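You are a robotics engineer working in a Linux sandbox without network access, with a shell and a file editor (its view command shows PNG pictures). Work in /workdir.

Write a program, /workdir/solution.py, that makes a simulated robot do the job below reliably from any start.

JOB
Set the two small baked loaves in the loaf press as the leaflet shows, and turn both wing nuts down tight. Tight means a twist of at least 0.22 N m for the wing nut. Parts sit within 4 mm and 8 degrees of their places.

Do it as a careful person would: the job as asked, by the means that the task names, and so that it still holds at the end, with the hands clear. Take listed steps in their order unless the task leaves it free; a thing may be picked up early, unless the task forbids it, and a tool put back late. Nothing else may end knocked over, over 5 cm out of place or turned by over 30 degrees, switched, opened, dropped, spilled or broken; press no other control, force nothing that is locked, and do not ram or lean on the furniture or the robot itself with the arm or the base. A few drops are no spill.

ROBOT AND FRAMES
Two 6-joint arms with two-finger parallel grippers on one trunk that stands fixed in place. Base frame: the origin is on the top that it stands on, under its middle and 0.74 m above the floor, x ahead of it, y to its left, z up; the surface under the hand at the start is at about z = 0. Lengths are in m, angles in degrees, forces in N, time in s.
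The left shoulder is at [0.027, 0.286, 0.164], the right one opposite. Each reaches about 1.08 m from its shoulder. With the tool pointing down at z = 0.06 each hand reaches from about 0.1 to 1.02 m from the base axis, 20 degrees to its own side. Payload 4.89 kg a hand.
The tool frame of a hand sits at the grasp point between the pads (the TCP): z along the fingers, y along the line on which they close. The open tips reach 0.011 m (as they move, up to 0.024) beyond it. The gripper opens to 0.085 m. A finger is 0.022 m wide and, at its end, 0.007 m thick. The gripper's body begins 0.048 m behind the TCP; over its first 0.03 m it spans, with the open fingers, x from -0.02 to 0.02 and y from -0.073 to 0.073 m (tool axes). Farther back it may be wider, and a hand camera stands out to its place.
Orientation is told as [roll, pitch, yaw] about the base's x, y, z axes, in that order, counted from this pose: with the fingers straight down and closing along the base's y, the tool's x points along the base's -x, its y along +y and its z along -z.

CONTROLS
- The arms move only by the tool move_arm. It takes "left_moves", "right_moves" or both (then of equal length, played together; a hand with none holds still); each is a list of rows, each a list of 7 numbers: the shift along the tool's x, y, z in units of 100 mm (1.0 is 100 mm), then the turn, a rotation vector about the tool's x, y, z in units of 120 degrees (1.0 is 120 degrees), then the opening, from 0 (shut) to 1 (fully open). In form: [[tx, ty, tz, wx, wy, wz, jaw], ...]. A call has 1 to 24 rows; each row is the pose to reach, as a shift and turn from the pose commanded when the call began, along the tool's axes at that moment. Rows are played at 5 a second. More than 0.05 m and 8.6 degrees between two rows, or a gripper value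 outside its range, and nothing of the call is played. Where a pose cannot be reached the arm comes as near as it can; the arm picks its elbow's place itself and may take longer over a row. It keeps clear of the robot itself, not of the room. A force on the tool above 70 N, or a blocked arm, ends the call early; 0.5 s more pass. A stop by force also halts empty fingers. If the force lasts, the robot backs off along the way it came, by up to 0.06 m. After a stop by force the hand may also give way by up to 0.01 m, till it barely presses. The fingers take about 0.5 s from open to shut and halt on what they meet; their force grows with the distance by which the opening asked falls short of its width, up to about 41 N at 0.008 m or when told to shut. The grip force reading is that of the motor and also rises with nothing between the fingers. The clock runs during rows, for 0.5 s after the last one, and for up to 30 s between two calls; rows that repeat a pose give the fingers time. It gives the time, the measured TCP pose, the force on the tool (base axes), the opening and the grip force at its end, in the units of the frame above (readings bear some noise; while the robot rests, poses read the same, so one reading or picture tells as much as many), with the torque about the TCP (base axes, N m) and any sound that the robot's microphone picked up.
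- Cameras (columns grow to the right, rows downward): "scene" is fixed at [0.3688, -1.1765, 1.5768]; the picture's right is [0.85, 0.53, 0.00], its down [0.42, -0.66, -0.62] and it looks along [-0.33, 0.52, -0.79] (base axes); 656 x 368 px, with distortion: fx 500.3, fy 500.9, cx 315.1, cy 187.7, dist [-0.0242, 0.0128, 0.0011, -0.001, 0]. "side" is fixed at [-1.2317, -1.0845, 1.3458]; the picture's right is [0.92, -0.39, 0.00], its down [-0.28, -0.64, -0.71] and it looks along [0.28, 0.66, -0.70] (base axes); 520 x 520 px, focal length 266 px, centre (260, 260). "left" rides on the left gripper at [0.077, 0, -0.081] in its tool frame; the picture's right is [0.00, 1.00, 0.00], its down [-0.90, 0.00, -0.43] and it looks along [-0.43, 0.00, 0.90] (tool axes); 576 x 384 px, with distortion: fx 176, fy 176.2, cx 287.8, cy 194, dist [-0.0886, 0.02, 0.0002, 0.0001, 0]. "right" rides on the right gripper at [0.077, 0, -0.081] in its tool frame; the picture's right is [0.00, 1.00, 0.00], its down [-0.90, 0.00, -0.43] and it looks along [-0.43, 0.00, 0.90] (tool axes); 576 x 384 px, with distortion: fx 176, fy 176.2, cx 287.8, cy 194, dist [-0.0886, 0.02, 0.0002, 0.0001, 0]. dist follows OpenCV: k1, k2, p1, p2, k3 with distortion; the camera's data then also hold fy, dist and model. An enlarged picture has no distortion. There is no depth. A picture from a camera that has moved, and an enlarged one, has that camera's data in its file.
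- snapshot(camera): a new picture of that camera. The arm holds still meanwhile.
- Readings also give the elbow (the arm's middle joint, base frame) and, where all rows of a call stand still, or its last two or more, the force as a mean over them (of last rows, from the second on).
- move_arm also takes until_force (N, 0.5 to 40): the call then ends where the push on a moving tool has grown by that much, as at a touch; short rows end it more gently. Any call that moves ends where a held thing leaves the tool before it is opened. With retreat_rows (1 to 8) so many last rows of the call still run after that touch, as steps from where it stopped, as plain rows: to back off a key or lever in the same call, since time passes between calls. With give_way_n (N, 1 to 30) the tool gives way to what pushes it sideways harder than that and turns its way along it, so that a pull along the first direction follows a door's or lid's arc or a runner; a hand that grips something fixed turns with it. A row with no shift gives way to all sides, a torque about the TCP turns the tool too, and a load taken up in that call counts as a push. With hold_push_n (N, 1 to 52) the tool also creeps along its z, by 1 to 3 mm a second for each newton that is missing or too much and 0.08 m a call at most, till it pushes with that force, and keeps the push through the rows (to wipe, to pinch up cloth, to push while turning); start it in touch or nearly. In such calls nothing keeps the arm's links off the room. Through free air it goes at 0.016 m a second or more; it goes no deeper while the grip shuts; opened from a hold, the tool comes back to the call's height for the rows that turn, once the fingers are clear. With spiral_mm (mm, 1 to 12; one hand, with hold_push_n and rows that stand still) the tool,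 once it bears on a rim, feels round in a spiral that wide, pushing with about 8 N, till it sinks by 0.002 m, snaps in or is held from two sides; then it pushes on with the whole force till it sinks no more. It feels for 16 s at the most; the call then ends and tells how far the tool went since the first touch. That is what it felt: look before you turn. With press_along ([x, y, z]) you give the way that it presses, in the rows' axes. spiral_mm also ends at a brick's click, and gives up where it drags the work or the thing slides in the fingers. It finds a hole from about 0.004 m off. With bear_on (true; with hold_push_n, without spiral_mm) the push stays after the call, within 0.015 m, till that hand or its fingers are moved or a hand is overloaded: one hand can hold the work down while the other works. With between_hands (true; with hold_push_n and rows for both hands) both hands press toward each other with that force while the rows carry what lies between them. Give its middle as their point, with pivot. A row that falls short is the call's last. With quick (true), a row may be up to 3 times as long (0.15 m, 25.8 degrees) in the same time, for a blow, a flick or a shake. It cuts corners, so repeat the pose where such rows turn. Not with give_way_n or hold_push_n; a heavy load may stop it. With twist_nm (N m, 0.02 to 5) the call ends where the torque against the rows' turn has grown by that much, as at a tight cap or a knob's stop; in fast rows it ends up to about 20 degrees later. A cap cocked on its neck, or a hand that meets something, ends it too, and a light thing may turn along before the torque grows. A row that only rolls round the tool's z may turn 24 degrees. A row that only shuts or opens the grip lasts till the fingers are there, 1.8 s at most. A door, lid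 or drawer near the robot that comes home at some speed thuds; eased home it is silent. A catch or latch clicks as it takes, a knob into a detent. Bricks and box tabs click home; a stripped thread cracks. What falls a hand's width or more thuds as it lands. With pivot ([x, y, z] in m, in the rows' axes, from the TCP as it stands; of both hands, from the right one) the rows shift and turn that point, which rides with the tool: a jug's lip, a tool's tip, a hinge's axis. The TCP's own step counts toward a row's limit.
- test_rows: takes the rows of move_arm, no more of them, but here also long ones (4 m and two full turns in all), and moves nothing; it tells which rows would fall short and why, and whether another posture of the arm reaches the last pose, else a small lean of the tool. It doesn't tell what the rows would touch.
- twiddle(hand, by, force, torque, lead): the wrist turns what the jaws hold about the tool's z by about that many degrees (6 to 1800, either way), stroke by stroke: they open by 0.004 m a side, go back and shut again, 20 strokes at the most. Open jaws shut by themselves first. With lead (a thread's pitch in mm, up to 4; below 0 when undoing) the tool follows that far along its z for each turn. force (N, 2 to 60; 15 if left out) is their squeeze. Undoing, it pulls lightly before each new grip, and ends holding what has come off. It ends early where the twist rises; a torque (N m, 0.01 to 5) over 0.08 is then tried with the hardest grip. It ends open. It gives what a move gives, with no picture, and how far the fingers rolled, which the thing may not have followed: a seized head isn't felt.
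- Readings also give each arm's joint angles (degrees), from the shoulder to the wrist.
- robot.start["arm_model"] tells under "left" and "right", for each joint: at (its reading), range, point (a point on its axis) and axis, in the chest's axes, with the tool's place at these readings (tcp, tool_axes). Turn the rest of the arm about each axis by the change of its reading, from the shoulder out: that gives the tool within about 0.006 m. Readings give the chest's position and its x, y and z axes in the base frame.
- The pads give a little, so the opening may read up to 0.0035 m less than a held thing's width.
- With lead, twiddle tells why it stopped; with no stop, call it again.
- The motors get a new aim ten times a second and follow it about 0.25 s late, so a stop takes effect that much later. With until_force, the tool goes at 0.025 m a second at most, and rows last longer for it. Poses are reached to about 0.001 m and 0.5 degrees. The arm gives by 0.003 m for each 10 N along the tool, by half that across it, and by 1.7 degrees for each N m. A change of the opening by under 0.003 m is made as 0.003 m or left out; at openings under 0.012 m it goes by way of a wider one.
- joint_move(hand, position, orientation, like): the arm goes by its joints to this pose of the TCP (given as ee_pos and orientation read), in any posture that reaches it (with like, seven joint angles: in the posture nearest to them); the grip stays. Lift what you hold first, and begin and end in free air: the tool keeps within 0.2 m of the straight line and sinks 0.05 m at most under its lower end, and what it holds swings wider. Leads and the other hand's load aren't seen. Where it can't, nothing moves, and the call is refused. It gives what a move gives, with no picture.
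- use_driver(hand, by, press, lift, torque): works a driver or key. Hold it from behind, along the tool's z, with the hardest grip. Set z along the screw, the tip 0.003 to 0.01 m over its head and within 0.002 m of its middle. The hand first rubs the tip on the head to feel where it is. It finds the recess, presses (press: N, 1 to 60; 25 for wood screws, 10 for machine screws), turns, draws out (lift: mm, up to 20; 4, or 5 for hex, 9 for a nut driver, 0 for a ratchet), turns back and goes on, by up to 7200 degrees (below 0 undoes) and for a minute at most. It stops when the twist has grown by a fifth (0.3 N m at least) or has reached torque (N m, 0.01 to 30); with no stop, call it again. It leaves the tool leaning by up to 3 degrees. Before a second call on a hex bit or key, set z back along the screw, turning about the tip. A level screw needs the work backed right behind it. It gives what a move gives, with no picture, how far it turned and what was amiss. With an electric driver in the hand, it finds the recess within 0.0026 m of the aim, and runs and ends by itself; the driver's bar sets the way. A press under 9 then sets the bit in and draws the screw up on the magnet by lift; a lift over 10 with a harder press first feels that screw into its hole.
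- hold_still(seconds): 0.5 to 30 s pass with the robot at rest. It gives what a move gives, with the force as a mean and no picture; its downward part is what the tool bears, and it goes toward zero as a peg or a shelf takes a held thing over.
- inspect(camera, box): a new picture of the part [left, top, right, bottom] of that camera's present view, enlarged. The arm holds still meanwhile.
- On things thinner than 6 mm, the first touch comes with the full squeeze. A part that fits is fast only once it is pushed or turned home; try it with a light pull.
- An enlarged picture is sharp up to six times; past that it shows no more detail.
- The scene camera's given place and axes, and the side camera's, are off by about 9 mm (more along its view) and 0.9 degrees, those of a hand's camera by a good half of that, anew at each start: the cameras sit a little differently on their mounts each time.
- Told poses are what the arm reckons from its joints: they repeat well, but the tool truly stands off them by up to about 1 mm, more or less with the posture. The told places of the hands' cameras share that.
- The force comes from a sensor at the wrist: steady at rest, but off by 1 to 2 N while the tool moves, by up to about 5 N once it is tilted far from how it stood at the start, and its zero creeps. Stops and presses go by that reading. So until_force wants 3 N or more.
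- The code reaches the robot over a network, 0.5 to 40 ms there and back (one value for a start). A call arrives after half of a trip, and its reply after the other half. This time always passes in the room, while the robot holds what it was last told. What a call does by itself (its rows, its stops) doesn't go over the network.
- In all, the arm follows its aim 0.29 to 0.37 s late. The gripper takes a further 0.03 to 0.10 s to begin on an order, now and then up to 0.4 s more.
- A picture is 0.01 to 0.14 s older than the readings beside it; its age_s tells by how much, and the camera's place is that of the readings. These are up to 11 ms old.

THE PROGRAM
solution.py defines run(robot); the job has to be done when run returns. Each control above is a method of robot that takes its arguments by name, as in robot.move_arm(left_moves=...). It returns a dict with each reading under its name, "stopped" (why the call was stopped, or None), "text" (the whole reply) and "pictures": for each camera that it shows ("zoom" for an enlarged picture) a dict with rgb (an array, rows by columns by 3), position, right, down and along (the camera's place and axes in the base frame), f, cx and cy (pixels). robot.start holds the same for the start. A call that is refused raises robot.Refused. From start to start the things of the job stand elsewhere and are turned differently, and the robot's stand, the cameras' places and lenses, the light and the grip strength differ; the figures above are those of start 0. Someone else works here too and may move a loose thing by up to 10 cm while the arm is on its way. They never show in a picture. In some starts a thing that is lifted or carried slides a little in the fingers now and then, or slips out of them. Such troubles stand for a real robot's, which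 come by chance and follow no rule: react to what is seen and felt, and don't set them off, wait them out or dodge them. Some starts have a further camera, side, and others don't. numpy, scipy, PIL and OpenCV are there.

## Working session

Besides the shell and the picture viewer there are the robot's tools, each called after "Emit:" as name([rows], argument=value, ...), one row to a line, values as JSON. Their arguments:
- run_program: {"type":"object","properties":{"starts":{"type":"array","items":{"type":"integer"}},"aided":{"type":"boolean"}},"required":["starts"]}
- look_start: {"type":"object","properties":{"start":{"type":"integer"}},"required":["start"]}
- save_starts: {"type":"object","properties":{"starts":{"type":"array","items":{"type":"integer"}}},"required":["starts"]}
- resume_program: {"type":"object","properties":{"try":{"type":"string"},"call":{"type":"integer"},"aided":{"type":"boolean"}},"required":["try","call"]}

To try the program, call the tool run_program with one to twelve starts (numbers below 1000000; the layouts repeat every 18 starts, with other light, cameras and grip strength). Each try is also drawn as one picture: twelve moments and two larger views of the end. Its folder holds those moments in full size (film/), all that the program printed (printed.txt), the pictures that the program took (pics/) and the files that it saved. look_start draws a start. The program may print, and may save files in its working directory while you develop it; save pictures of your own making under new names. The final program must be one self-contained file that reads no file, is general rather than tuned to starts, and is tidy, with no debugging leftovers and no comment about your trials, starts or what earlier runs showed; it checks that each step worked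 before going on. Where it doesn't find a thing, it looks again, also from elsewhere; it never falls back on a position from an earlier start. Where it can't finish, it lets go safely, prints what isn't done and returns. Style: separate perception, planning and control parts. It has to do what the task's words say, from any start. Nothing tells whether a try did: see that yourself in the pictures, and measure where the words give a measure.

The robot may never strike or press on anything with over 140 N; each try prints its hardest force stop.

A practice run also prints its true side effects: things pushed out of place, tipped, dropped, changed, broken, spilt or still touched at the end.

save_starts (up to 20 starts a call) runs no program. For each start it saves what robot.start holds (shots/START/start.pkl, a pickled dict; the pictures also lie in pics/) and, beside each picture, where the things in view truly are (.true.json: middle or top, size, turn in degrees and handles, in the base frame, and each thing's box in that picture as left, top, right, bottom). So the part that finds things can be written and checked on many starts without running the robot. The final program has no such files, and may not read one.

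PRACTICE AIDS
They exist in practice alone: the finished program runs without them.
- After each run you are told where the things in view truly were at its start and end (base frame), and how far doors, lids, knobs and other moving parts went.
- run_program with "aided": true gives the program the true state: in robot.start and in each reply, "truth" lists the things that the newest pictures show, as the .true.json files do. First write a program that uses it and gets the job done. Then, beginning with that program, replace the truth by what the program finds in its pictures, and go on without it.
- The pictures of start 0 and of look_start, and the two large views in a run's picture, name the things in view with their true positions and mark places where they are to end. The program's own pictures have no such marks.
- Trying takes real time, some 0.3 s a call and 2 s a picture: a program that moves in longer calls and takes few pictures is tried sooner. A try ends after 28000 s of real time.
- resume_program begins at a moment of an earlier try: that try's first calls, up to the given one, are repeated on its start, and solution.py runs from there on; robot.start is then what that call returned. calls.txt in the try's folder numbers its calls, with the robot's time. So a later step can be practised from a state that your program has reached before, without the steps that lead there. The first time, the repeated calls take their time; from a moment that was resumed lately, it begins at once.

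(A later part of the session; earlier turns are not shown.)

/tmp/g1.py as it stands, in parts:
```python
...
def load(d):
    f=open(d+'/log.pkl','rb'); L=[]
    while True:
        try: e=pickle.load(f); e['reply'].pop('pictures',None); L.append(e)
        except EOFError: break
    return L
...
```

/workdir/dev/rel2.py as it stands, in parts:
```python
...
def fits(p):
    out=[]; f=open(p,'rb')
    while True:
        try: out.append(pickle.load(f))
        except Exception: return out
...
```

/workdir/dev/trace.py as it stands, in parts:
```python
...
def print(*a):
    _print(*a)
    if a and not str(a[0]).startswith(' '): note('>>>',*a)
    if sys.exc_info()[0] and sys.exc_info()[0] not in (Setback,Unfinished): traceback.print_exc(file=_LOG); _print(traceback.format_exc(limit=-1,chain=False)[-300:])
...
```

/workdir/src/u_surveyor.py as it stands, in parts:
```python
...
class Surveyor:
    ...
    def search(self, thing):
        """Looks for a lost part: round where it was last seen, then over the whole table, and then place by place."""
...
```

```bash
cd /workdir && cat > dev/err.py <<'EOF'
"""err.py RUNS: errors of the last measures before each insertion, along the camera's sight / across / up"""
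import sys,pickle,numpy as np
np.set_printoptions(precision=2,suppress=True,linewidth=200)
def stream(p):
    f=open(p,'rb')
    while True:
        try: yield pickle.load(f)
        except Exception: return
NAMES={'base':'base','bar':'bar','mould':'mould','plate':'plate','loaf':'baked loaf','spacer':'spacer','washer':'washer','wing nut':'nut'}
MID={'base':68.25,'mould':27,'plate':14.5,'loaf':20,'spacer':15,'bar':7,'washer':2,'wing nut':10.5}
rows={}
for d in sys.argv[1:]:
    truth={e['n']:e['reply'].get('truth') for e in stream(d+'/log.pkl') if e['reply'].get('pictures')}
    F=list(stream(d+'/fits.pkl'))
    def err(f):
        tr=[t for t in truth.get(f['n']) or [] if NAMES[f['kind']] in t['name'] and 'leaflet' not in t['name']]
        if not tr: return None
        m=f['pose'][:3,3]+f['pose'][:3,2]*MID[f['kind']]*1e-3
        c=np.array(min(tr,key=lambda t:np.linalg.norm(m-t['centre']))['centre'])
        a=m-f['cam'][:3,3]; a[2]=0; a/=np.linalg.norm(a); b=np.cross([0,0,1],a)
        e=(m-c)*1e3
        if np.linalg.norm(e)>6: return None
        return np.r_[e@a,e@b,e[2],e[:2]]
    for i,f in enumerate(F):
        if f['who']=='finds_seated':
            e=err(f)
            if e is not None: rows.setdefault(('seated',f['kind']),[]).append(e)
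            got={}
            for g in F[max(0,i-40):i][::-1]:
                if g['who'] in('finds_seated','refit'): break
                if g['who']=='_measure_hold' and g['reach']>3e-3: continue
                if g['who'] not in got: got[g['who']]=g
            for w,g in got.items():
                e=err(g)
                if e is not None: rows.setdefault((w,f['kind'],g['kind']),[]).append(e)
for k,v in sorted(rows.items(),key=lambda kv:(kv[0][1],kv[0][0])):
    v=np.array(v); print(k,len(v),'mean',v.mean(0),'sd',v.std(0))
EOF
python3 dev/err.py runs/034_* runs/033_*
```

```text
('_measure_hold', 'bar', 'bar') 23 mean [ 0.21 -0.33 -0.16 -0.43 -0.23] sd [0.55 0.56 0.62 0.52 0.51]
('measure_base', 'bar', 'base') 23 mean [ 0.25 -0.27  0.54 -0.34 -0.22] sd [0.44 0.46 0.29 0.42 0.44]
('measure_host', 'bar', 'base') 23 mean [ 0.21 -0.32  0.51 -0.41 -0.18] sd [0.41 0.48 0.33 0.42 0.41]
('seated', 'bar') 23 mean [ 0.33 -0.24  0.23 -0.33 -0.25] sd [0.46 0.67 0.31 0.65 0.46]
('measure_base', 'loaf', 'base') 50 mean [ 0.09  0.12  0.47 -0.    0.09] sd [0.39 0.52 0.31 0.52 0.41]
('measure_host', 'loaf', 'mould') 46 mean [0.3  0.55 0.57 0.1  0.56] sd [0.7  0.82 0.32 0.71 0.85]
('seated', 'loaf') 46 mean [-1.07  0.33  0.36 -0.61 -0.06] sd [1.32 0.82 0.44 1.62 0.82]
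('_measure_hold', 'mould', 'mould') 46 mean [-0.39 -0.42  0.02 -0.4   0.4 ] sd [0.71 0.57 0.61 0.56 0.72]
('measure_base', 'mould', 'base') 46 mean [-0.39 -0.33  0.67 -0.36  0.4 ] sd [1.36 0.57 0.28 0.53 1.36]
('seated', 'mould') 46 mean [-0.79 -0.29  0.77 -0.28  0.8 ] sd [0.53 0.63 0.28 0.62 0.53]
('_measure_hold', 'plate', 'plate') 46 mean [ 0.17  0.29  0.37 -0.31  0.19] sd [0.51 0.53 0.56 0.53 0.5 ]
('measure_base', 'plate', 'base') 46 mean [ 0.08  0.25  0.44 -0.26  0.09] sd [0.89 0.43 0.2  0.43 0.88]
('measure_host', 'plate', 'mould') 46 mean [-0.41  0.4   0.57 -0.35 -0.31] sd [0.49 0.54 0.33 0.57 0.55]
('seated', 'plate') 46 mean [ 0.21  0.37 -0.43 -0.33  0.16] sd [0.45 0.45 0.51 0.48 0.47]
('_measure_hold', 'spacer', 'spacer') 47 mean [ 0.11 -0.26  0.34 -0.04 -0.27] sd [0.57 0.51 0.4  0.52 0.56]
('measure_base', 'spacer', 'base') 48 mean [ 0.29 -0.24  0.55  0.01 -0.29] sd [0.53 0.55 0.3  0.51 0.62]
('measure_host', 'spacer', 'plate') 47 mean [ 0.09 -0.1  -0.4  -0.14 -0.4 ] sd [0.73 0.75 0.98 0.6  0.75]
('seated', 'spacer') 48 mean [ 0.1  -0.22  0.13 -0.16 -0.28] sd [0.52 0.53 0.84 0.44 0.56]
('_measure_hold', 'washer', 'washer') 46 mean [ 0.59 -0.29 -0.08  0.18 -0.58] sd [0.63 0.6  0.49 0.46 0.78]
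('measure_base', 'washer', 'base') 46 mean [ 0.2   0.02  0.4   0.19 -0.35] sd [0.63 0.53 0.37 0.52 0.55]
('measure_host', 'washer', 'base') 46 mean [ 0.1  -0.15  0.45  0.01 -0.36] sd [0.59 0.51 0.37 0.42 0.58]
('seated', 'washer') 46 mean [ 0.4  -0.36  0.09 -0.02 -0.53] sd [0.5  0.53 0.42 0.42 0.6 ]
('_measure_hold', 'wing nut', 'wing nut') 46 mean [ 0.35  0.08 -0.1   0.06  0.07] sd [0.5  0.61 0.44 0.5  0.71]
('measure_base', 'wing nut', 'base') 46 mean [0.38 0.09 0.41 0.16 0.06] sd [0.57 0.45 0.39 0.5  0.63]
('measure_host', 'wing nut', 'base') 46 mean [ 0.29 -0.02  0.46  0.03  0.08] sd [0.57 0.45 0.38 0.48 0.61]
('seated', 'wing nut') 46 mean [ 0.36  0.15 -0.04  0.13  0.11] sd [0.43 0.43 0.35 0.42 0.56]
```

```bash
cd /workdir && cat > /tmp/lf.py <<'EOF'
import sys,pickle,numpy as np
np.set_printoptions(precision=1,suppress=True,linewidth=200)
def stream(p):
    f=open(p,'rb')
    while True:
        try: yield pickle.load(f)
        except Exception: return
A=[]
for d in sys.argv[1:]:
    truth={e['n']:e['reply'].get('truth') for e in stream(d+'/log.pkl') if e['reply'].get('pictures')}
    ns=sorted(truth)
    for f in stream(d+'/fits.pkl'):
        if f['who']=='finds_seated' and f['kind']=='loaf':
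            i=ns.index(f['n']); out=[]
            ax=f['pose'][:3,0]*np.sign(f['pose'][1,0]); 
            a=f['pose'][:3,3]-f['cam'][:3,3]; ay=np.cross([0,0,1],ax); ay*=np.sign(ay@a)
            for n in ns[i-2:i+1]:
                L=truth[n]
                near=lambda k:min([t for t in L if k in t['name']] or [None],key=lambda t:t and np.linalg.norm(np.array(t['centre'][:2])-f['pose'][:2,3]))
                l,m=near('baked loaf'),near('mould')
                if not l or not m: out.append(None); continue
                e=(np.array(l['centre'])-m['centre'])*1e3
                out.append(np.r_[e@ax,e@ay,e[2],(l['yaw']-m['yaw']+90)%180-90,l['tilt']])
            if all(o is not None for o in out) and abs(out[-1][:2]).max()<5: A.append(out); print(d[-8:],*out[1:], round(np.degrees(np.arccos(-f['tool'][2,2]))))
A=np.array(A); print(A.mean(0)); print(A.std(0))
EOF
python3 /tmp/lf.py runs/034_* runs/033_*
```

```text
start138 [ 1.2  0.1 30.  -1.   1. ] [ 0. -1. -3. -1.  0.] 30
start138 [ 0.6  0.  30.   0.   0. ] [ 2.1 -0.9 -3.   0.   0. ] 30
start139 [-1.1 -0.9 30.   1.   1. ] [-1.   0.1 -3.   2.   0. ] 30
start139 [ 0.9  0.  30.   0.   0. ] [ 1.  0. -3.  2.  0.] 30
start140 [ 0.1  1.  29.   0.   1. ] [-0.9  1.1 -3.   0.   0. ] 30
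start140 [ 0.2  0.  29.  -1.   6. ] [-0.9  1.1 -3.  -1.   0. ] 30
start141 [ 0.9  2.  30.  -1.   0. ] [ 1.1  2.  -3.  -1.   0. ] 30
start141 [-0.8 -1.  30.   1.   3. ] [ 1. -2. -3.  0.  0.] 30
start143 [-0.7 -1.1 31.   0.   0. ] [ 0.1 -1.  -3.   0.   0. ] 30
start143 [ 1.1 -1.1 30.   0.   1. ] [ 1.  -0.1 -3.   0.   0. ] 30
start144 [ 1.8  0.  24.  -1.   1. ] [ 2.  1. -3. -1.  0.] 30
start144 [ 0.3  1.  30.   1.   0. ] [-2.  -0.1 -3.   0.   0. ] 36
start145 [-0.7  1.1 30.  -1.   0. ] [ 0.1  1.  -3.  -1.   0. ] 30
start145 [-0.3 -1.1 30.   0.   1. ] [-1.2  0.9 -3.   1.   0. ] 30
start146 [-0.1 -1.  32.   1.   1. ] [ 1.  2. -3.  0.  0.] 31
start146 [ 1.  1. 31.  0.  1.] [ 0.9  1.  -3.   3.   0. ] 35
start147 [ 1.  1. 31.  0.  0.] [ 2.  1. -3. -1.  0.] 36
start147 [ 1.3 -0.  30.   0.   5. ] [-1. -1. -3. -4.  0.] 30
start148 [-0.7  0.2 30.   0.   0. ] [ 0.2  1.  -3.   0.   0. ] 30
start148 [ 0.3  0.  30.   0.   1. ] [-1.2 -0.8 -3.   0.   0. ] 30
start149 [ 1.1  1.  30.   0.   2. ] [-1.1  2.  -3.   0.   0. ] 30
start149 [ 0.2  0.  30.   0.   1. ] [-1.  1. -3.  0.  0.] 30
start126 [ 0.3  1.  30.   0.   1. ] [-0.1  2.  -3.   0.   0. ] 30
start126 [ 1.   1.1 28.  -1.   1. ] [ 2.1 -1.8 -3.   0.   0. ] 30
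start127 [ 0.3  0.  30.  -1.   1. ] [ 1.   0.1 -3.  -1.   0. ] 30
start127 [-0.2  1.  30.   0.   3. ] [ 1.1 -0.8 -3.   3.   0. ] 31
start128 [ 0.8 -1.  23.  -1.   3. ] [ 0.  1. -3.  1.  0.] 30
start128 [ 0.3  0.  29.   0.   1. ] [-2.1  0.9 -3.   2.   0. ] 30
start129 [ 0.4  0.  32.   0.   1. ] [ 1.9  1.  -3.   0.   0. ] 30
start129 [ 1.4  0.  29.  -1.   4. ] [-0.1  2.  -3.   1.   0. ] 30
start130 [ 3.1 -2.5 30.   0.   1. ] [ 1.5 -2.3 -3.  -1.   0. ] 30
start130 [ 0.1  0.  30.   0.   1. ] [ 0.2  1.  -3.  -2.   0. ] 30
start131 [ 0.3  1.  30.   0.   1. ] [ 1.1  2.  -3.   0.   0. ] 30
start131 [ 2.  0. 23.  0.  2.] [-0.  2. -3.  0.  0.] 36
start132 [ 0.3  0.  31.   0.   1. ] [-0.  0. -3. -1.  0.] 30
start132 [ 1.  1. 29.  0.  1.] [ 1.  2. -3.  0.  0.] 30
start133 [-0.9 -0.  32.   0.   0. ] [-1. -0. -3.  0.  0.] 30
start133 [ 0.3  1.  30.   0.   1. ] [ 1.  2. -3.  0.  0.] 30
start134 [ 0.  1. 30.  1.  1.] [-0.9  1.  -3.   1.   0. ] 30
start134 [ 0.9  1.  29.   0.   1. ] [ 3.1  1.9 -3.   0.   0. ] 30
start135 [-0.7  1.  31.   0.   1. ] [-0.  0. -3.  3.  0.] 30
start135 [ 0.4  1.  30.  -1.   1. ] [-2.  2. -3. -1.  0.] 30
start136 [-0.9  1.  29.   0.   0. ] [ 0.1  2.  -3.   0.   0. ] 30
start136 [ 2.2  1.  31.   0.   1. ] [ 2.  2. -3.  0.  0.] 36
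start137 [-1.1 -0.  31.  -1.   1. ] [ 1.  1. -3.  0.  0.] 30
start137 [-0.7  0.  30.   1.   0. ] [-1.  0. -3.  1.  0.] 30
[[ 0.6  0.3 60.1 -0.1  1.2]
 [ 0.4  0.2 29.7 -0.1  1.2]
 [ 0.3  0.6 -3.   0.1  0. ]]
[[1.  1.  1.9 0.6 1.3]
 [0.9 0.9 1.9 0.6 1.3]
 [1.2 1.2 0.  1.3 0. ]]
```

```bash
cd /workdir && cat >> dev/err.py <<'EOF'
if 1:
  for kind,h in(('plate','mould'),('loaf','mould')):
    B=np.array(rows['measure_base',kind,'base']); M=np.array(rows['measure_host',kind,h]); print(kind,'base along',np.sort(B[:,0])[[0,1,2,3,-4,-3,-2,-1]],'across',np.sort(B[:,1])[[0,1,2,3,-4,-3,-2,-1]])
    if kind=='plate':
        H=np.array(rows['_measure_hold',kind,kind])
        for n,D in(('base-hold',B-H),('mould-hold',M-H),('mid',(B+M)/2-H)): print(n,D.mean(0),D.std(0),np.sort(D[:,0])[[0,1,2,-3,-2,-1]])
EOF
python3 dev/err.py runs/034_* runs/033_* | tail -5; grep -h "fit measure_base" runs/03[34]_*/notes.txt | awk '{print}' | python3 -c "
import sys,re
import numpy as np
for l in sys.stdin:
    m=re.search(r'err\[([^\]]*)\]',l)
    if m:
        e=np.array(m.group(1).split(),float)
        if np.hypot(*e[:2])>1.8: print(l.strip())
"
```

```text
plate base along [-3.17 -2.33 -2.26 -2.05  0.97  1.08  1.11  1.18] across [-0.85 -0.34 -0.26 -0.21  0.76  0.8   1.45  1.52]
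base-hold [-0.09 -0.04  0.07  0.04 -0.1 ] [1.02 0.52 0.51 0.52 1.01] [-3.81 -2.8  -2.78  1.06  1.11  1.15]
mould-hold [-0.58  0.11  0.21 -0.05 -0.5 ] [0.52 0.53 0.6  0.54 0.59] [-1.89 -1.28 -1.24  0.16  0.37  0.67]
mid [-0.34  0.04  0.14 -0.   -0.3 ] [0.62 0.46 0.54 0.47 0.64] [-2.02 -1.85 -1.76  0.42  0.51  0.57]
loaf base along [-0.82 -0.6  -0.52 -0.49  0.62  0.74  1.02  1.13] across [-1.32 -1.02 -0.74 -0.66  0.8   0.94  1.07  1.12]
1002 #710   fit measure_base base 0.45 seen0.19 d [-2.3  0.2 -0.   0.1 -0.   1. ] err[-1.9 -0.3  0.8] yaw1.5 tilt0.1/0
354 #316   fit measure_base base 0.68 seen0.26 d [-0.2 -2.8 -0.1 -0.  -0.  -0. ] err[-0.7 -2.3  0.8] yaw-0.3 tilt0.1/0
1252 #857   fit measure_base base 0.52 seen0.32 d [-2.1  0.5  0.  -0.  -0.1  0.9] err[-2.4  0.5  1.3] yaw0.7 tilt0.1/0
279 #248   fit measure_base base 0.82 seen0.08 d [-0.   4.2 -0.  -0.  -0.  -0.1] err[-1.2  3.6  1. ] yaw0.0 tilt0.1/0
1120 #787   fit measure_base base 0.44 seen0.29 d [-1.8  0.3 -0.1 -0.  -0.1  0.7] err[-2.2 -0.   0.6] yaw1.1 tilt0.2/0
208 #177   fit measure_base base 0.85 seen0.08 d [-0.   1.6 -0.  -0.   0.  -0. ] err[-0.3  2.3  1.7] yaw0.1 tilt0.2/0
196 #157   fit measure_base base 0.69 seen0.12 d [ 0.2  2.9 -0.2  0.  -0.  -0. ] err[0.4 2.7 1.3] yaw0.0 tilt0.1/0
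349 #294   fit measure_base base 0.61 seen0.25 d [ 0.3 -2.5 -0.   0.   0.  -0. ] err[-0.2 -2.1  0.8] yaw0.2 tilt0.3/0
188 #153   fit measure_base base 0.75 seen0.08 d [-0.2  3.1 -0.1 -0.   0.  -0. ] err[-0.3  2.3  1. ] yaw-0.0 tilt0.1/0
243 #220   fit measure_base base 0.67 seen0.10 d [ 0.3  3.1 -0.  -0.  -0.  -0. ] err[-0.3  2.2  0.9] yaw-0.0 tilt0.2/0
517 #470   fit measure_base base 0.66 seen0.26 d [-0.1 -3.5 -0.1 -0.  -0.  -0. ] err[ 0.1 -3.2  0.8] yaw-0.1 tilt0.0/0
186 #157   fit measure_base base 0.75 seen0.10 d [ 0.1  2.6 -0.1 -0.   0.  -0.1] err[0.1 2.8 0.6] yaw-0.1 tilt0.0/0
1161 #763   fit measure_base base 0.56 seen0.34 d [-1.1  0.4 -0.1 -0.   0.1  0.6] err[-1.9  0.4  0.7] yaw0.2 tilt0.2/0
464 #389   fit measure_base base 0.68 seen0.27 d [ 0.1 -2.6 -0.  -0.  -0.  -0.1] err[ 0.  -2.3  0.7] yaw0.2 tilt0.2/0
1024 #778   fit measure_base base 0.51 seen0.19 d [-3.5  0.7  0.1  0.1  0.   0.8] err[-2.  -0.1  0.6] yaw1.0 tilt0.2/0
236 #195   fit measure_base base 0.79 seen0.09 d [ 0.6  2.9 -0.1 -0.   0.  -0. ] err[-0.1  2.   1.1] yaw-0.4 tilt0.1/0
265 #227   fit measure_base base 0.70 seen0.69 d [-0.2  0.1  0.1  0.1 -0.   0. ] err[-1.7 -0.6  0.8] yaw0.0 tilt0.3/0
338 #297   fit measure_base base 0.80 seen0.08 d [ 0.   3.  -0.1 -0.   0.  -0. ] err[-1.2  2.   0.7] yaw-0.0 tilt0.3/0
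581 #504   fit measure_base base 0.56 seen0.22 d [ 0.7 -1.2  0.1 -0.1 -0.1  0.2] err[-0.3 -1.9  0.9] yaw0.1 tilt0.3/0
110 #92   fit measure_base base 0.66 seen0.76 d [-0.8 -0.7  0.1  0.1 -0.1 -0.2] err[-1.2 -1.4  0.7] yaw-0.1 tilt0.3/0
153 #134   fit measure_base base 0.62 seen0.37 d [ 0.2 -0.1 -0.1  0.1 -0.  -0. ] err[-1.1 -1.8  0.5] yaw-0.2 tilt0.4/0
387 #328   fit measure_base base 0.65 seen0.49 d [-0.1 -1.7 -0.2  0.3 -0.1 -0.2] err[-0.6 -1.8  0.7] yaw-0.2 tilt0.3/0
228 #184   fit measure_base base 0.79 seen0.08 d [-0.2  4.  -0.1 -0.  -0.  -0. ] err[-0.3  4.1  0.9] yaw-0.0 tilt0.0/0
489 #438   fit measure_base base 0.51 seen0.21 d [ 0.2 -1.2  0.1 -0.1 -0.2  0.1] err[ 1.3 -1.8  0.3] yaw0.2 tilt0.1/0
558 #500   fit measure_base base 0.63 seen0.42 d [ 1.7 -0.6 -0.2  0.  -0.1  0.1] err[ 1.7 -1.1  0.2] yaw0.1 tilt0.2/0
225 #181   fit measure_base base 0.78 seen0.07 d [ 0.1  2.7 -0.  -0.   0.   0. ] err[-0.5  2.7  1.1] yaw0.2 tilt0.1/0
```

```bash
cd /workdir && cat dev/fe.py | head -60; cat src/b_edges.py
```

```text
"""fe.py [files or patterns]: replays the recorded finder calls and compares with the truth"""
exec(open('/workdir/dev/dv.py').read())
import pickle,time,os
NAMES={'base':'base','bar':'bar','mould':'mould','plate':'plate','loaf':'baked loaf','spacer':'spacer','washer':'washer','wing nut':'nut'}
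KN={k.name:k for k in KINDS}
def records(path):
    f=open(path,'rb')
    while True:
        try: yield pickle.load(f)
        except Exception: return
def mkviews(r):
    out=[]
    for d in r['views']:
        rgb=cv2.imdecode(np.frombuffer(d['png'],np.uint8),1); h,w=rgb.shape[:2]
        v=View(rgb,d['f'],d['centre'],d['tool'],inverse(d['tool'])@d['camera'],np.unpackbits(d['filled'])[:h*w].reshape(h,w).astype(bool)); v.green=d['green']
        for sd,T in d['screens']:
            sh=Shape(1); sh.__dict__.update(sd); v.add_screen(sh,T)
        out.append(v)
    return out
def mkscene(r):
    sc=Scene([np.array([0.06,0.42,0]),np.array([0.06,-0.42,0])],[EX*.6]); sc.board,sc.leaflet=r['board'],r['leaflet']; sc.wall=sc.board@WALL_BEHIND_BOARD
    sc.pegs=[Solid(F,PEG_SOLID.half,PEG_SOLID.radius) for F in r['pegs']]
    for t,(k,T,lost,placed,wanted) in zip(sc.things,r['things']): t.pose,t.lost,t.placed=T,lost,placed
    return sc,[t for t,e in zip(sc.things,r['things']) if e[4]]
def truth_of(r):
    tr={}
    for L in r['truths']:
        for t in L or ():
            for k,n in NAMES.items():
                if n in t['name'] and 'leaflet' not in t['name'] and not (k=='base' and 'base' not in t['name']):
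                    tr[t['name'],tuple(np.round(t['centre'],2))]=(k,np.array(t['centre']),t['yaw'],t['tilt'])
    return tr
def report(sc,tr,things):
    bad=[]
    for t in things:
        c=[v for v in tr.values() if v[0]==t.kind.name]
        if t.lost: 
            free=[v for v in c if not any(np.linalg.norm(o.middle-v[1])<0.008 for o in sc.known() if o.kind is t.kind)]
            bad.append(f"LOST {t.kind.name} true "+' '.join(f"{(v[1]*1e3).round()} t{v[3]}" for v in free)); continue
        if not c: continue
        v=min(c,key=lambda v:np.linalg.norm(t.middle-v[1])); e=(t.middle-v[1])*1e3
        tilt=angle(t.pose[:3,2],EZ); tt=v[3]
        if t.kind.flips: tilt,tt=min(tilt,180-tilt),min(tt,180-tt)
        if np.linalg.norm(e)>3.5 or abs(tilt-tt)>6: bad.append(f"OFF {t.kind.name} at {(t.middle*1e3).round()} e{e.round(1)} tilt {tilt:.0f}/{tt:.0f}")
    for a,b in itertools.combinations(sc.known(),2):
        if a.kind is b.kind and np.linalg.norm(a.middle-b.middle)<0.01: bad.append('TWIN '+a.kind.name)
    return bad
if __name__=='__main__' and 'fe.py' in sys.argv[0]:
    for pat in sys.argv[1:]:
        pat,_,only=pat.partition(':')
        for path in sorted(glob.glob(f'/workdir/data/*{pat}*.pkl')):
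            for i,r in enumerate(records(path)):
                if only and not (only==r['who'] or only=='later' and r['who']!='survey' or str(i) in only.split(',')): continue
                sc,want=mkscene(r); views=mkviews(r); t0=time.time(); su=Surveyor(type('M',(),dict(load=None)),None,sc); was=[t.lost for t in sc.things]; P=[t.pose for t in sc.things]
                names=','.join(t.kind.name for t in want) if len(want)<3 else 'all'
                if os.environ.get('LIST'): print(os.path.basename(path),i,r['who'],names,len(views),[k for k,T,lost,p,w in r['things'] if lost] if len(want)<3 else ''); continue
                su._find_lost(want,views,r['region'])
                print(os.path.basename(path)[:-4],i,r['who'],names,f'{time.time()-t0:.0f}s',report(sc,truth_of(r),list(dict.fromkeys(want))),['GONE '+t.kind.name+'?'*t.lost for t,w,p in zip(sc.things,was,P) if not w and (t.lost or t.pose is not p) and not t.placed] or '',flush=True)


# ======================================================================================
# Perception: pictures, and fitting a known shape to their edges
# ======================================================================================

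PLAIN_GREEN = (-0.19, -0.29)
HUE_SPREAD = 0.05
MATERIALS = {  # the range of each material's hue, counted from the hue of the green board
    "green": ((-0.01, -0.02), (0.02, 0.02)),
    "blue": ((-0.03, 0.39), (0.08, 0.32)),
    "grey": ((0.13, 0.33), (0.28, 0.11)),
    "crust": ((0.43, 0.13), (0.64, -0.06)),
    "wood": ((0.34, 0.04), (0.54, -0.38)),
}


class Shape:
    """A rigid thing as a union of convex solids, with sample points along its edges."""

    def __init__(self, spacing):
        self.spacing = spacing
        self.solids, self.pieces = [], []  # the face planes and the corners of each solid
        self.samples = np.zeros((0, 15))  # point, tangent, two face normals, crease, rounding, solid

    def add_edge(self, a, b, normal_1, normal_2, crease=True, rounding=0.0, solid=-1):
        count = max(1, round(np.linalg.norm(b - a) / self.spacing))
        rest = np.r_[unit(b - a), normal_1, normal_2, crease, rounding, solid]
        points = a + (b - a) * ((np.arange(count) + 0.5) / count)[:, None]
        self.samples = np.vstack([self.samples, np.c_[points, np.tile(rest, (count, 1))]])

    def add_solid(self, corners, rounding=0.0, creases=True, edges=True):
        """Adds the hull of the corners, grown by the rounding radius."""
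        corners = np.asarray(corners, float)
        hull = ConvexHull(corners)
        normals = hull.equations[:, :3]
        for i, neighbours in enumerate(hull.neighbors if edges else ()):
            for j in neighbours[neighbours > i]:
                bend = angle(normals[i], normals[j])
                if bend > 0.5:
                    a, b = corners[np.intersect1d(hull.simplices[i], hull.simplices[j])]
                    self.add_edge(a, b, normals[i], normals[j], creases and bend > 35, rounding, len(self.solids))
        self.solids.append(np.unique(np.round(hull.equations - [0, 0, 0, 0.7 * rounding], 6), axis=0))
        self.pieces.append(corners + 0.8 * rounding * np.sign(corners - corners.mean(0)))
        return self

    @property
    def corners(self):
        return np.vstack(self.pieces)

    def face_points(self, parts=8):
        """Points spread over the faces of the solids."""
        weights = np.array([(i, j, parts - i - j) for i in range(parts + 1) for j in range(parts + 1 - i)]) / parts
        return np.vstack([weights @ piece[face] for piece in self.pieces for face in ConvexHull(piece).simplices])

    def add_loop(self, points, normal):
        """Adds a closed line drawn on a face, such as the mouth of a hole."""
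        for a, b in zip(points, np.roll(points, -1, 0)):
            self.add_edge(a, b, normal, normal)
        return self

    def outline(self, eye, self_hiding=True):
        """Points and tangents of the edges seen from the eye, all in the shape's frame."""
        s = self.samples
        sight = eye - s[:, :3]
        front_1, front_2 = (s[:, 6:9] * sight).sum(1) > 0, (s[:, 9:12] * sight).sum(1) > 0
        seen = (front_1 != front_2) | (front_1 & front_2 & (s[:, 12] > 0))
        s, sight, rim = s[seen], sight[seen], (front_1 != front_2)[seen]
        outward = unit(s[:, 6:9] + s[:, 9:12])
        across = unit(np.cross(s[:, 3:6], sight))
        across *= np.sign((across * outward).sum(1))[:, None]
        points = s[:, :3] + s[:, 13:14] * np.where(rim[:, None], across, outward)
        if self_hiding and len(self.solids) > 1:
            free = ~self.hides(eye, points, own=s[:, 14])
            points, s = points[free], s[free]
        return points, s[:, 3:6]

    def hides(self, eye, points, margin=-0.2 * MM, own=None):
        """Which of the points the solids hide from the eye."""
        hidden = np.zeros(len(points), bool)
        for index, planes in enumerate(self.solids):
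            outside = planes[:, :3] @ eye + planes[:, 3] - margin
            rate = (points - eye) @ planes[:, :3].T
            with np.errstate(divide="ignore", invalid="ignore"):
                crossing = -outside / rate
            enter = np.where(rate < 0, crossing, 0).max(1)
            leave = np.where(rate >= 0, crossing, 1).min(1)
            hit = np.maximum(enter, 0) < np.minimum(leave, 1)
            hidden |= hit if own is None else hit & (own != index)
        return hidden


class View:
    """An undistorted picture from a hand camera, and what is known to block its sight."""

    def __init__(self, rgb, f, centre, tool, mount, filled=None):
        self.rgb, self.f, self.centre = rgb, f, np.array(centre)
        self.tool, self.camera = tool, tool @ mount
        self.size = np.array(rgb.shape[1::-1])
        self.filled = np.pad(np.ones(self.size[::-1] - 6, bool), 3) if filled is None else filled
        self.screens = []   # (shape, pose) of what stands in front of all else: the hand, the leaflet
        self.blockers = []  # (shape, pose) of other things that may hide a part
        self.green = np.array(PLAIN_GREEN)  # the board's hue as this camera shows it
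        self._blurred, self._materials, self._open = {}, None, None

    @property
    def eye(self):
        return self.camera[:3, 3]

    def project(self, points):
        """Pixel places and depths of points of the base frame."""
        local = (np.asarray(points) - self.eye) @ self.camera[:3, :3]
        depth = np.maximum(local[..., 2], 1e-3)
        return self.centre + self.f * local[..., :2] / depth[..., None], depth

    def covers(self, pixels):
        columns, rows = np.moveaxis(np.clip(np.rint(pixels), 0, self.size - 1).astype(int), -1, 0)
        return self.filled[rows, columns]

    def sees(self, points):
        seen = self.covers(self.project(points)[0])
        for shape, T in self.screens + self.blockers:
            back = inverse(T)
            seen[seen] = ~shape.hides(transform(back, self.eye), transform(back, points[seen]), 0.5 * MM)
        return seen

    def blurred(self, blur):
        blur = 0.8 * 1.5 ** max(0, round(np.log(max(blur, 0.1) / 0.8) / np.log(1.5)))
        if blur not in self._blurred:
            self._blurred[blur] = cv2.GaussianBlur(self.rgb.astype(np.float32), (0, 0), blur) + 15
        return self._blurred[blur]

    def hues(self):
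        """Logarithms of red and blue over green, which shadows leave almost alone."""
        levels = np.log(cv2.GaussianBlur(self.rgb.astype(np.float32), (0, 0), 1.0) + 6)
        return levels[..., ::2] - levels[..., 1:2]

    def material(self, name):
        """How likely each pixel shows the material."""
        if self._materials is None:
            hues, fits = self.hues() - self.green.astype(np.float32), {}
            for key, ends in MATERIALS.items():
                first, last = np.array(ends, np.float32)
                along = np.clip((hues - first) @ (last - first) / ((last - first) ** 2).sum(), 0, 1)
                fits[key] = np.exp(-((hues - first - along[..., None] * (last - first)) ** 2).sum(2) / (2 * HUE_SPREAD ** 2))
            total = sum(fits.values()) - np.minimum(fits["blue"], fits["grey"]) + 1e-4  # glare makes these two look alike
            self._materials = {key: fit / total for key, fit in fits.items()}
            self._materials["yellow wood"] = self._materials["wood"] * np.clip((0.05 - hues[..., 1]) / 0.2, 0, 2)
        return self._materials[name]

    def silhouette(self, shape, T, corner=(0, 0), size=None):
        """The pixels that a shape covers, in the whole picture or in a window of it."""
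        mask = np.zeros(tuple(self.size if size is None else size)[::-1], np.uint8)
        for piece in shape.pieces:
            pixels, depth = self.project(transform(T, piece))
            outline = cv2.convexHull(np.rint(8 * np.clip(pixels - corner, -1e4, 1e4)).astype(np.int32))
            if depth.max() > 0.01:
                cv2.fillConvexPoly(mask, outline, 1, shift=3)
        return mask

    def open_pixels(self):
        """The pixels that no screen covers."""
        if self._open is None:
            self._open = self.filled & (sum(self.silhouette(shape, T) for shape, T in self.screens) == 0)
        return self._open

    def add_screen(self, shape, T):
        self.screens, self._open = self.screens + [(shape, T)], None

    def remount(self, mount):
        self.camera, self._open = self.tool @ mount, None

    def image_normals(self, points, tangents):
        pixels, depth = self.project(points)
        along = unit(self.project(points + tangents * 1e-4)[0] - pixels)
        return pixels, depth, np.stack([-along[..., 1], along[..., 0]], -1)


def stitched(views):
    """One view made of several enlargements that were taken from the same place."""
    f = np.mean([view.f for view in views])
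    low = np.min([-view.centre * f / view.f for view in views], 0)
    high = np.max([(view.size - view.centre) * f / view.f for view in views], 0)
    size = tuple((high - low).astype(int).tolist())
    total, weight = np.zeros(size[::-1] + (3,), np.float32), np.zeros(size[::-1], np.float32)
    for view in views:
        warp = np.c_[np.eye(2) * f / view.f, -low - view.centre * f / view.f]
        inner = np.pad(np.ones(view.size[::-1] - 4, np.float32), 2)
        share = cv2.warpAffine(cv2.distanceTransform(inner.astype(np.uint8), cv2.DIST_C, 3), warp, size)
        total += share[..., None] * cv2.warpAffine(view.rgb, warp, size, flags=cv2.INTER_CUBIC, borderMode=cv2.BORDER_REPLICATE)
        weight += share
    rgb = (total / np.maximum(weight, 1e-6)[..., None]).astype(np.uint8)
    tool = views[0].tool
    return View(rgb, f, -low, tool, inverse(tool) @ views[0].camera, ndimage.binary_erosion(weight > 0, iterations=3))


def sample(image, pixels):
    pixels = pixels.astype(np.float32)
    return cv2.remap(image, pixels[..., 0], pixels[..., 1], cv2.INTER_LINEAR, borderMode=cv2.BORDER_REPLICATE)


class EdgeMatch:
    """For each visible edge point of a shape, the strongest picture edges across it."""
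    KEPT = 4
    HALF_STRENGTH = 0.06

    def __init__(self, view, shape, T, reach):
        local, tangents = shape.outline(transform(inverse(T), view.eye))
        points = transform(T, local)
        seen = view.sees(points)
        self.view, self.local, self.possible = view, local[seen], len(local)
        self.count = len(self.local)
        if self.count == 0:
            return
        self.pixels, depth, self.normals = view.image_normals(points[seen], tangents[seen] @ T[:3, :3].T)
        self.scale = depth / view.f
        span = max(reach / np.median(self.scale), 4.0)
        step = max(0.75, span / 16)
        offsets = np.arange(-round(span / step) - 2, round(span / step) + 3) * step
        image = view.blurred(step)
        line = self.pixels[:, None] + offsets[:, None] * self.normals[:, None]
        along = (self.normals[:, ::-1] * [1, -1])[:, None] * max(1.5, 1.5 * step)
        profile = sum(sample(image, line + k * along) for k in (-1, 0, 1)) / 3
        slope = (profile[:, 2:] - profile[:, :-2]) / profile.mean(1, keepdims=True)
        grey = slope.mean(2, keepdims=True)
        strength = np.sqrt(grey[..., 0] ** 2 + 3 * ((slope - grey) ** 2).sum(2))
        before, peak, after = strength[:, :-2], strength[:, 1:-1], strength[:, 2:]
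        height = peak - 0.7 * np.percentile(strength, 35, axis=1)[:, None]
        height = np.where((peak > before) & (peak >= after), np.maximum(height, 0), 0)
        place = offsets[2:-2] + step * 0.5 * (before - after) / np.minimum(before - 2 * peak + after, -1e-9)
        best = np.argsort(-height, 1)[:, :self.KEPT]
        height = np.take_along_axis(height, best, 1)
        self.places = np.where(height > 0, np.take_along_axis(place, best, 1), 0)
        self.weights = height ** 2 / (height ** 2 + self.HALF_STRENGTH ** 2) * np.sqrt(height / (height[:, :1] + 1e-9))

    def pull(self, T, width):
        """Per point: the gap to the likeliest edge in metres, its weight, and the way to close it."""
        points = transform(T, self.local)
        pixels, _ = self.view.project(points)
        gaps = (self.places - ((pixels - self.pixels) * self.normals).sum(1)[:, None]) * self.scale[:, None]
        width = np.maximum(width, 0.8 * self.scale)[:, None]
        likely = self.weights * np.exp(-0.5 * (gaps / width) ** 2)
        total = likely.sum(1) + 1e-12
        lean = ((pixels - self.view.centre) * self.normals).sum(1) / self.view.f
        way = np.c_[self.normals, -lean] @ self.view.camera[:3, :3].T
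        return points, (likely * gaps).sum(1) / total, total / (total + 0.15), way, likely.max(1)


@dataclass
class Fit:
    pose: np.ndarray
    score: float  # share of the visible edge points that lie on a picture edge
    seen: float   # share of the edge points that are in sight


EDGE_NOISE = 0.5 * MM


def belief(shift_spread, turn_spread, axes=None):
    """Weights that hold a fit near its guess; the spreads count along the given axes."""
    axes = np.eye(3) if axes is None else axes[:3, :3]
    weights = np.zeros((6, 6))
    weights[:3, :3] = axes @ np.diag(np.ones(3) / np.square(shift_spread)) @ axes.T
    weights[3:, 3:] = axes @ np.diag(np.ones(3) / np.radians(turn_spread) ** 2) @ axes.T
    return weights


def fit_shape(shape, guess, views, reach=4 * MM, hold=None, finest=0.35 * MM):
    """Refines a pose, coarse to fine, until the shape's edges lie on the pictures' edges."""
    hold = belief(0.02, 20) if hold is None else hold
    T, width = guess, reach / 2
    for last in itertools.count():
        matches = [EdgeMatch(view, shape, T, 2.5 * width + 0.5 * MM) for view in views]
        possible = sum(m.possible for m in matches)
        matches = [m for m in matches if m.count]
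        if sum(m.count for m in matches) < 8:
            return Fit(T, 0.0, 0.0)
        for _ in range(4):
            normal, right = hold.copy(), hold @ difference(guess, T)
            for match in matches:
                points, gaps, weights, way, _ = match.pull(T, width)
                rows = np.c_[way, np.cross(points - T[:3, 3], way)]
                weighted = rows.T * weights / max(EDGE_NOISE, 0.5 * width) ** 2
                normal += weighted @ rows
                right += weighted @ gaps
            T = nudged(T, np.linalg.solve(normal, right))
        if width <= finest:
            support = np.concatenate([m.pull(T, 1.5 * finest)[4] for m in matches])
            return Fit(T, float(support.mean()), len(support) / possible)
        width = max(finest, width * 0.55)


def calibrated_mount(told, mount, views, shape, guess, hold):
    """Adjusts a camera's mount and a landmark's pose until all views agree. Also tells how well the worst one does."""
    T = guess
    for width in MM * np.array([8, 6, 5, 3, 2, 1.2, 0.8, 0.5, 0.4, 0.4]):
        normal, support = block_diag(belief(8 * MM, 0.8), hold), []
        right = normal @ np.r_[difference(told, mount), difference(guess, T)]
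        for view in views:
            view.remount(mount)
            match = EdgeMatch(view, shape, T, 2.5 * width + 0.5 * MM)
            if match.count:
                points, gaps, weights, way, found = match.pull(T, width)
                tool_axes = view.tool[:3, :3]
                rows = np.c_[-way @ tool_axes, -np.cross(points - view.eye, way) @ tool_axes, way, np.cross(points - T[:3, 3], way)]
                weighted = rows.T * weights / max(EDGE_NOISE, 0.5 * width) ** 2
                normal += weighted @ rows
                right += weighted @ gaps
                support.append(found.mean())
        step = np.linalg.solve(normal, right)
        mount, T = nudged(mount, step[:6]), nudged(T, step[6:])
    return mount, min(support, default=0.0)
```

```bash
cd /workdir && cat src/s_arms.py src/t_mover.py; cat dev/dv.py | head -30
```

```text
# ======================================================================================
# Control: moving the arms and taking pictures
# ======================================================================================

class Setback(Exception):
    """Something has not worked out, and may be tried again."""


class Unfinished(Exception):
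    """A step of the job cannot be done."""


class Arms:
    """Both arms. Keeps the latest readings, and the poses and openings that were commanded."""
    ROWS_PER_CALL, RESUMPTIONS = 24, 6

    def __init__(self, robot):
        self.robot, self.reading = robot, robot.start
        self.aim = {hand: self.pose(hand) for hand in HANDS}
        self.opening = {hand: min(self.gap(hand), FULL_OPENING) for hand in HANDS}

    def pose(self, hand):
        rotation = Rotation.from_euler("xyz", self.reading[f"{hand}_orientation"], degrees=True).as_matrix()
        return pose(rotation, self.reading[f"{hand}_ee_pos"]) @ DOWN

    def gap(self, hand):
        return self.reading[f"{hand}_finger_gap"]

    def squeeze(self, hand):
        return self.reading[f"{hand}_grip_force"]

    def force(self, hand):
        return np.array(self.reading[f"{hand}_contact_force"])

    def torque(self, hand):
        return np.array(self.reading[f"{hand}_ft_torque"])

    def play(self, hand, path, **options):
        """Plays a list of tool poses. Returns why it was stopped, or None.

        The robot may take a light grip for a lost one; the move then goes on.
        """
        resumptions = 0
        while path:
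            calls = -(-len(path) // self.ROWS_PER_CALL)
            rows = path[:len(path) // calls]
            stopped, done = self._call(hand, rows, options), len(rows)
            if stopped:
                resumptions += 1
                if "left the tool" not in stopped or self.opening[hand] == 0 or resumptions > self.RESUMPTIONS:
                    return stopped
                done = np.argmin([distance(T, self.aim[hand]) / ROW_STEP + turn_between(T, self.aim[hand]) / ROW_TURN for T in rows])
            path = path[done:]
        return None

    def can_play(self, hand, path):
        """Whether the robot itself expects to reach each of a few poses, one after the other."""
        try:
            reply = self.robot.test_rows(**self._rows(hand, path))
        except self.robot.Refused:
            return True
        return "every row is in reach" in reply["text"]

    def _call(self, hand, path, options):
        try:
            self.reading = self.robot.move_arm(**self._rows(hand, path), **options)
        except self.robot.Refused as refusal:
            raise Setback(f"the robot refused a move: {refusal}") from refusal
        stopped, now = self.reading["stopped"], self.pose(hand)
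        slack = 1 if "out of reach" in self.reading["text"] else 4
        if stopped and "on the row's line" in stopped:
            self.aim[hand] = nearest_on_path([self.aim[hand]] + path, now)
        elif stopped or "hold_push_n" in options:
            self.aim[hand] = now
        elif distance(now, path[-1]) > 3 * MM * slack or turn_between(now, path[-1]) > 1.5 * slack:
            self.aim[hand] = now
            raise Setback(f"the {hand} hand fell short of its aim")
        else:
            self.aim[hand] = path[-1]
        return stopped

    def _rows(self, hand, path):
        """The rows for a list of tool poses. Their turns count on past a half turn, as the wrist does."""
        rows, turned = [], np.zeros(3)
        for T in path:
            step = inverse(self.aim[hand]) @ T
            vector = np.degrees(rotation_vector(step))
            turned = min((vector + laps * 360 * unit(vector) for laps in (0, -1, 1)), key=lambda v: np.linalg.norm(v - turned))
            rows.append(np.r_[step[:3, 3] / 0.1, turned / 120, self.opening[hand] / FULL_OPENING].tolist())
        return {f"{hand}_moves": rows}

    def go(self, hand, target, step=0.03, **options):
        """Moves the tool straight to a pose."""
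        return self.play(hand, straight(self.aim[hand], target, step), **options)

    def set_jaws(self, hand, opening):
        self.opening[hand] = float(np.clip(opening, 0, FULL_OPENING))
        return self.play(hand, [self.aim[hand]])

    def rest(self, seconds=0.5):
        self.reading = self.robot.hold_still(seconds=seconds)

    def settle(self, hand):
        """Lets a free hand come to rest, and corrects the record of its commanded pose."""
        self.rest()
        self.aim[hand] = blend(self.aim[hand], self.pose(hand), [0.4])[0]


class HandCamera:
    """The camera on one hand, with the mount that places it on the tool."""
    SHARP_ZOOM = 6

    def __init__(self, arms, hand):
        self.arms, self.hand = arms, hand
        picture = arms.robot.start["pictures"][hand]
        self.size = np.array(picture["rgb"].shape[1::-1])
        self.lens = np.array([[picture["f"], 0, picture["cx"]], [0, picture.get("fy", picture["f"]), picture["cy"]], [0, 0, 1]])
        self.distortion = np.array(picture.get("dist", np.zeros(5)), float)
        self.mount = inverse(arms.pose(hand)) @ pose(self._told_axes(picture), picture["position"])
        self.told_mount, self.green = self.mount, np.array(PLAIN_GREEN)

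    @staticmethod
    def _told_axes(picture):
        return Rotation.from_matrix(np.array([picture["right"], picture["down"], picture["along"]]).T).as_matrix()

    def enlarge(self, middle, zoom):
        """A view of the part of the picture round a pixel."""
        half = self.size / 2 / np.clip(zoom, 1, self.SHARP_ZOOM)
        middle = np.clip(middle, half, self.size - half)
        box = np.round(np.r_[middle - half, middle + half]).astype(int).tolist()
        picture = self.arms.robot.inspect(camera=self.hand, box=box)["pictures"]["zoom"]
        tool = pose(self._told_axes(picture) @ self.told_mount[:3, :3].T, self.arms.pose(self.hand)[:3, 3])
        return View(picture["rgb"], picture["f"], (picture["cx"] - 0.5, picture["cy"] - 0.5), tool, self.mount)

    def _pixel_box(self, points, border):
        local = transform(inverse(self.arms.pose(self.hand) @ self.mount), points)
        local[:, 2] = np.maximum(local[:, 2], 0.02)
        local[:, :2] = np.clip(local[:, :2], -2 * local[:, 2:], 2 * local[:, 2:])
        pixels = cv2.projectPoints(local, np.zeros(3), np.zeros(3), self.lens, self.distortion)[0][:, 0]
        return np.clip(pixels.min(0) - border, 0, self.size), np.clip(pixels.max(0) + border, 0, self.size)

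    def look_at(self, points, tiles=1):
        """The most enlarged view that shows all the points, stitched from tiles x tiles pictures."""
        low, high = self._pixel_box(points, border=5)
        span = np.maximum(high - low, 1) / tiles
        zoom = (self.size / (span + 6 * (tiles > 1))).min()
        views = [self.enlarge(low + span * (np.array(place) + 0.5), zoom) for place in np.ndindex(tiles, tiles)]
        view = views[0] if tiles == 1 else stitched(views)
        view.green = self.green
        view.add_screen(hand_shape(round(self.arms.gap(self.hand), 3)), view.tool)
        return view


class Mover:
    """Takes one hand at a time along planned routes, with the other one out of the way."""
    ROUTES_TRIED = 6

    def __init__(self, arms, router):
        self.arms, self.router = arms, router
        self.load = None

    def _routes(self, hand, target):
        load = self.load if self.load and self.load.hand == hand else None
        gap = max(self.arms.gap(hand), self.arms.opening[hand])
        return itertools.islice(self.router.routes(hand, self.arms.aim, target, gap, load), self.ROUTES_TRIED)

    def way(self, hand, target, onward=()):
        """A route to a pose that the robot expects to manage, as it does the poses after it; or None."""
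        room = Arms.ROWS_PER_CALL - len(onward)
        return next((path for path in self._routes(hand, target) if self.arms.can_play(hand, thinned(path, room) + list(onward))), None)

    def travel(self, hand, target):
        """Goes to a pose and comes to rest there."""
        path = self.way(hand, target)
        if path is None:
            raise Setback(f"the {hand} hand finds no free way")
        stopped = self.arms.play(hand, path)
        self.arms.settle(hand)
        if stopped:
            raise Setback(f"the {hand} hand was stopped on its way")

    def park(self, hand):
        if distance(self.arms.aim[hand], PARKED[hand]) > 0.01:
            self.travel(hand, PARKED[hand])

    def rehearses(self, transfer):
        """Whether there are ways for the whole of a transfer."""
        hand, pick, place = transfer.hand, transfer.pick, transfer.place
        self.park(other(hand))
        load = Load(hand, transfer.thing, inverse(transfer.grip.tool), transfer.grip)
        lifted = {**self.arms.aim, hand: moved(pick.tool, Planner.FIRST_LIFT * EZ)}
        carries = itertools.islice(self.router.routes(hand, lifted, place.above, load.grip.width, load), 2)
        return any(self.way(hand, pick.above, [pick.tool, *thinned(carry, 12), place.tool]) for carry in carries)

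    def slide(self, hand, offset, step=0.03):
        """Moves the tool straight by an offset."""
        self.arms.go(hand, moved(self.arms.aim[hand], offset), step)

    def feel(self, hand, target, force, step):
        """Moves slowly towards a pose; tells whether it met something on the way."""
        return bool(self.arms.go(hand, target, step, until_force=force))
import sys; sys.path.insert(0,'/workdir/dev')
import glob
for _f in sorted(glob.glob('/workdir/src/[a-z]_*.py')): exec(compile(open(_f).read(),_f,'exec'))
from logs import *
np.set_printoptions(precision=4,suppress=True,linewidth=200)
R0=np.diag([-1.,1,-1])
def rpy2R(o): return Rotation.from_euler('xyz',o,degrees=True).as_matrix()@R0
def told(p):
    u,_,v=np.linalg.svd(np.array([p['right'],p['down'],p['along']]).T); return pose(u@v,p['position'])
def shots(L):
    prev=L[0]['reply']; out=[]
    for e in L:
        if 'left_ee_pos' in e['reply']: prev=e['reply']
        if e['name']=='inspect':
            p=pic(e); h=e['kw']['camera']
            out.append(dict(n=e['n'],tag=e['tag'],hand=h,pic=p,told=told(p),ee=pose(rpy2R(prev[h+'_orientation']),prev[h+'_ee_pos']) if h in('left','right') else None,gap=prev.get(h+'_finger_gap'),truth=e['reply'].get('truth'),box=e['kw']['box']))
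    return out
def draw(view,items,scale=1,crop=None):
    im=cv2.resize(view.rgb,None,fx=scale,fy=scale,interpolation=cv2.INTER_CUBIC)
    for k,(shape,T) in enumerate(items):
        P=transform(T,shape.outline(transform(inverse(T),view.eye))[0]); P=P[view.sees(P)]
        for u in (view.project(P)[0]+0.5)*scale-0.5: cv2.circle(im,tuple(np.round(u*16).astype(int)),12,[(255,0,0),(0,0,255),(255,0,255)][k%3],-1,cv2.LINE_AA,4)
    return im
def ortho(view,T,ext,res=0.1e-3,grid=5):
    """rectify onto plane z=0 of frame T; ext in mm (x0,x1,y0,y1); y up"""
    xs=np.arange(ext[0]*1e-3,ext[1]*1e-3,res); ys=np.arange(ext[3]*1e-3,ext[2]*1e-3,-res)
    X,Y=np.meshgrid(xs,ys); im=sample(view.rgb,view.project(transform(T,np.stack([X,Y,0*X],-1)))[0])
    if grid:
        for x in range(int(np.ceil(ext[0]/grid))*grid,int(ext[1])+1,grid):
            for y in range(int(np.ceil(ext[2]/grid))*grid,int(ext[3])+1,grid):
```

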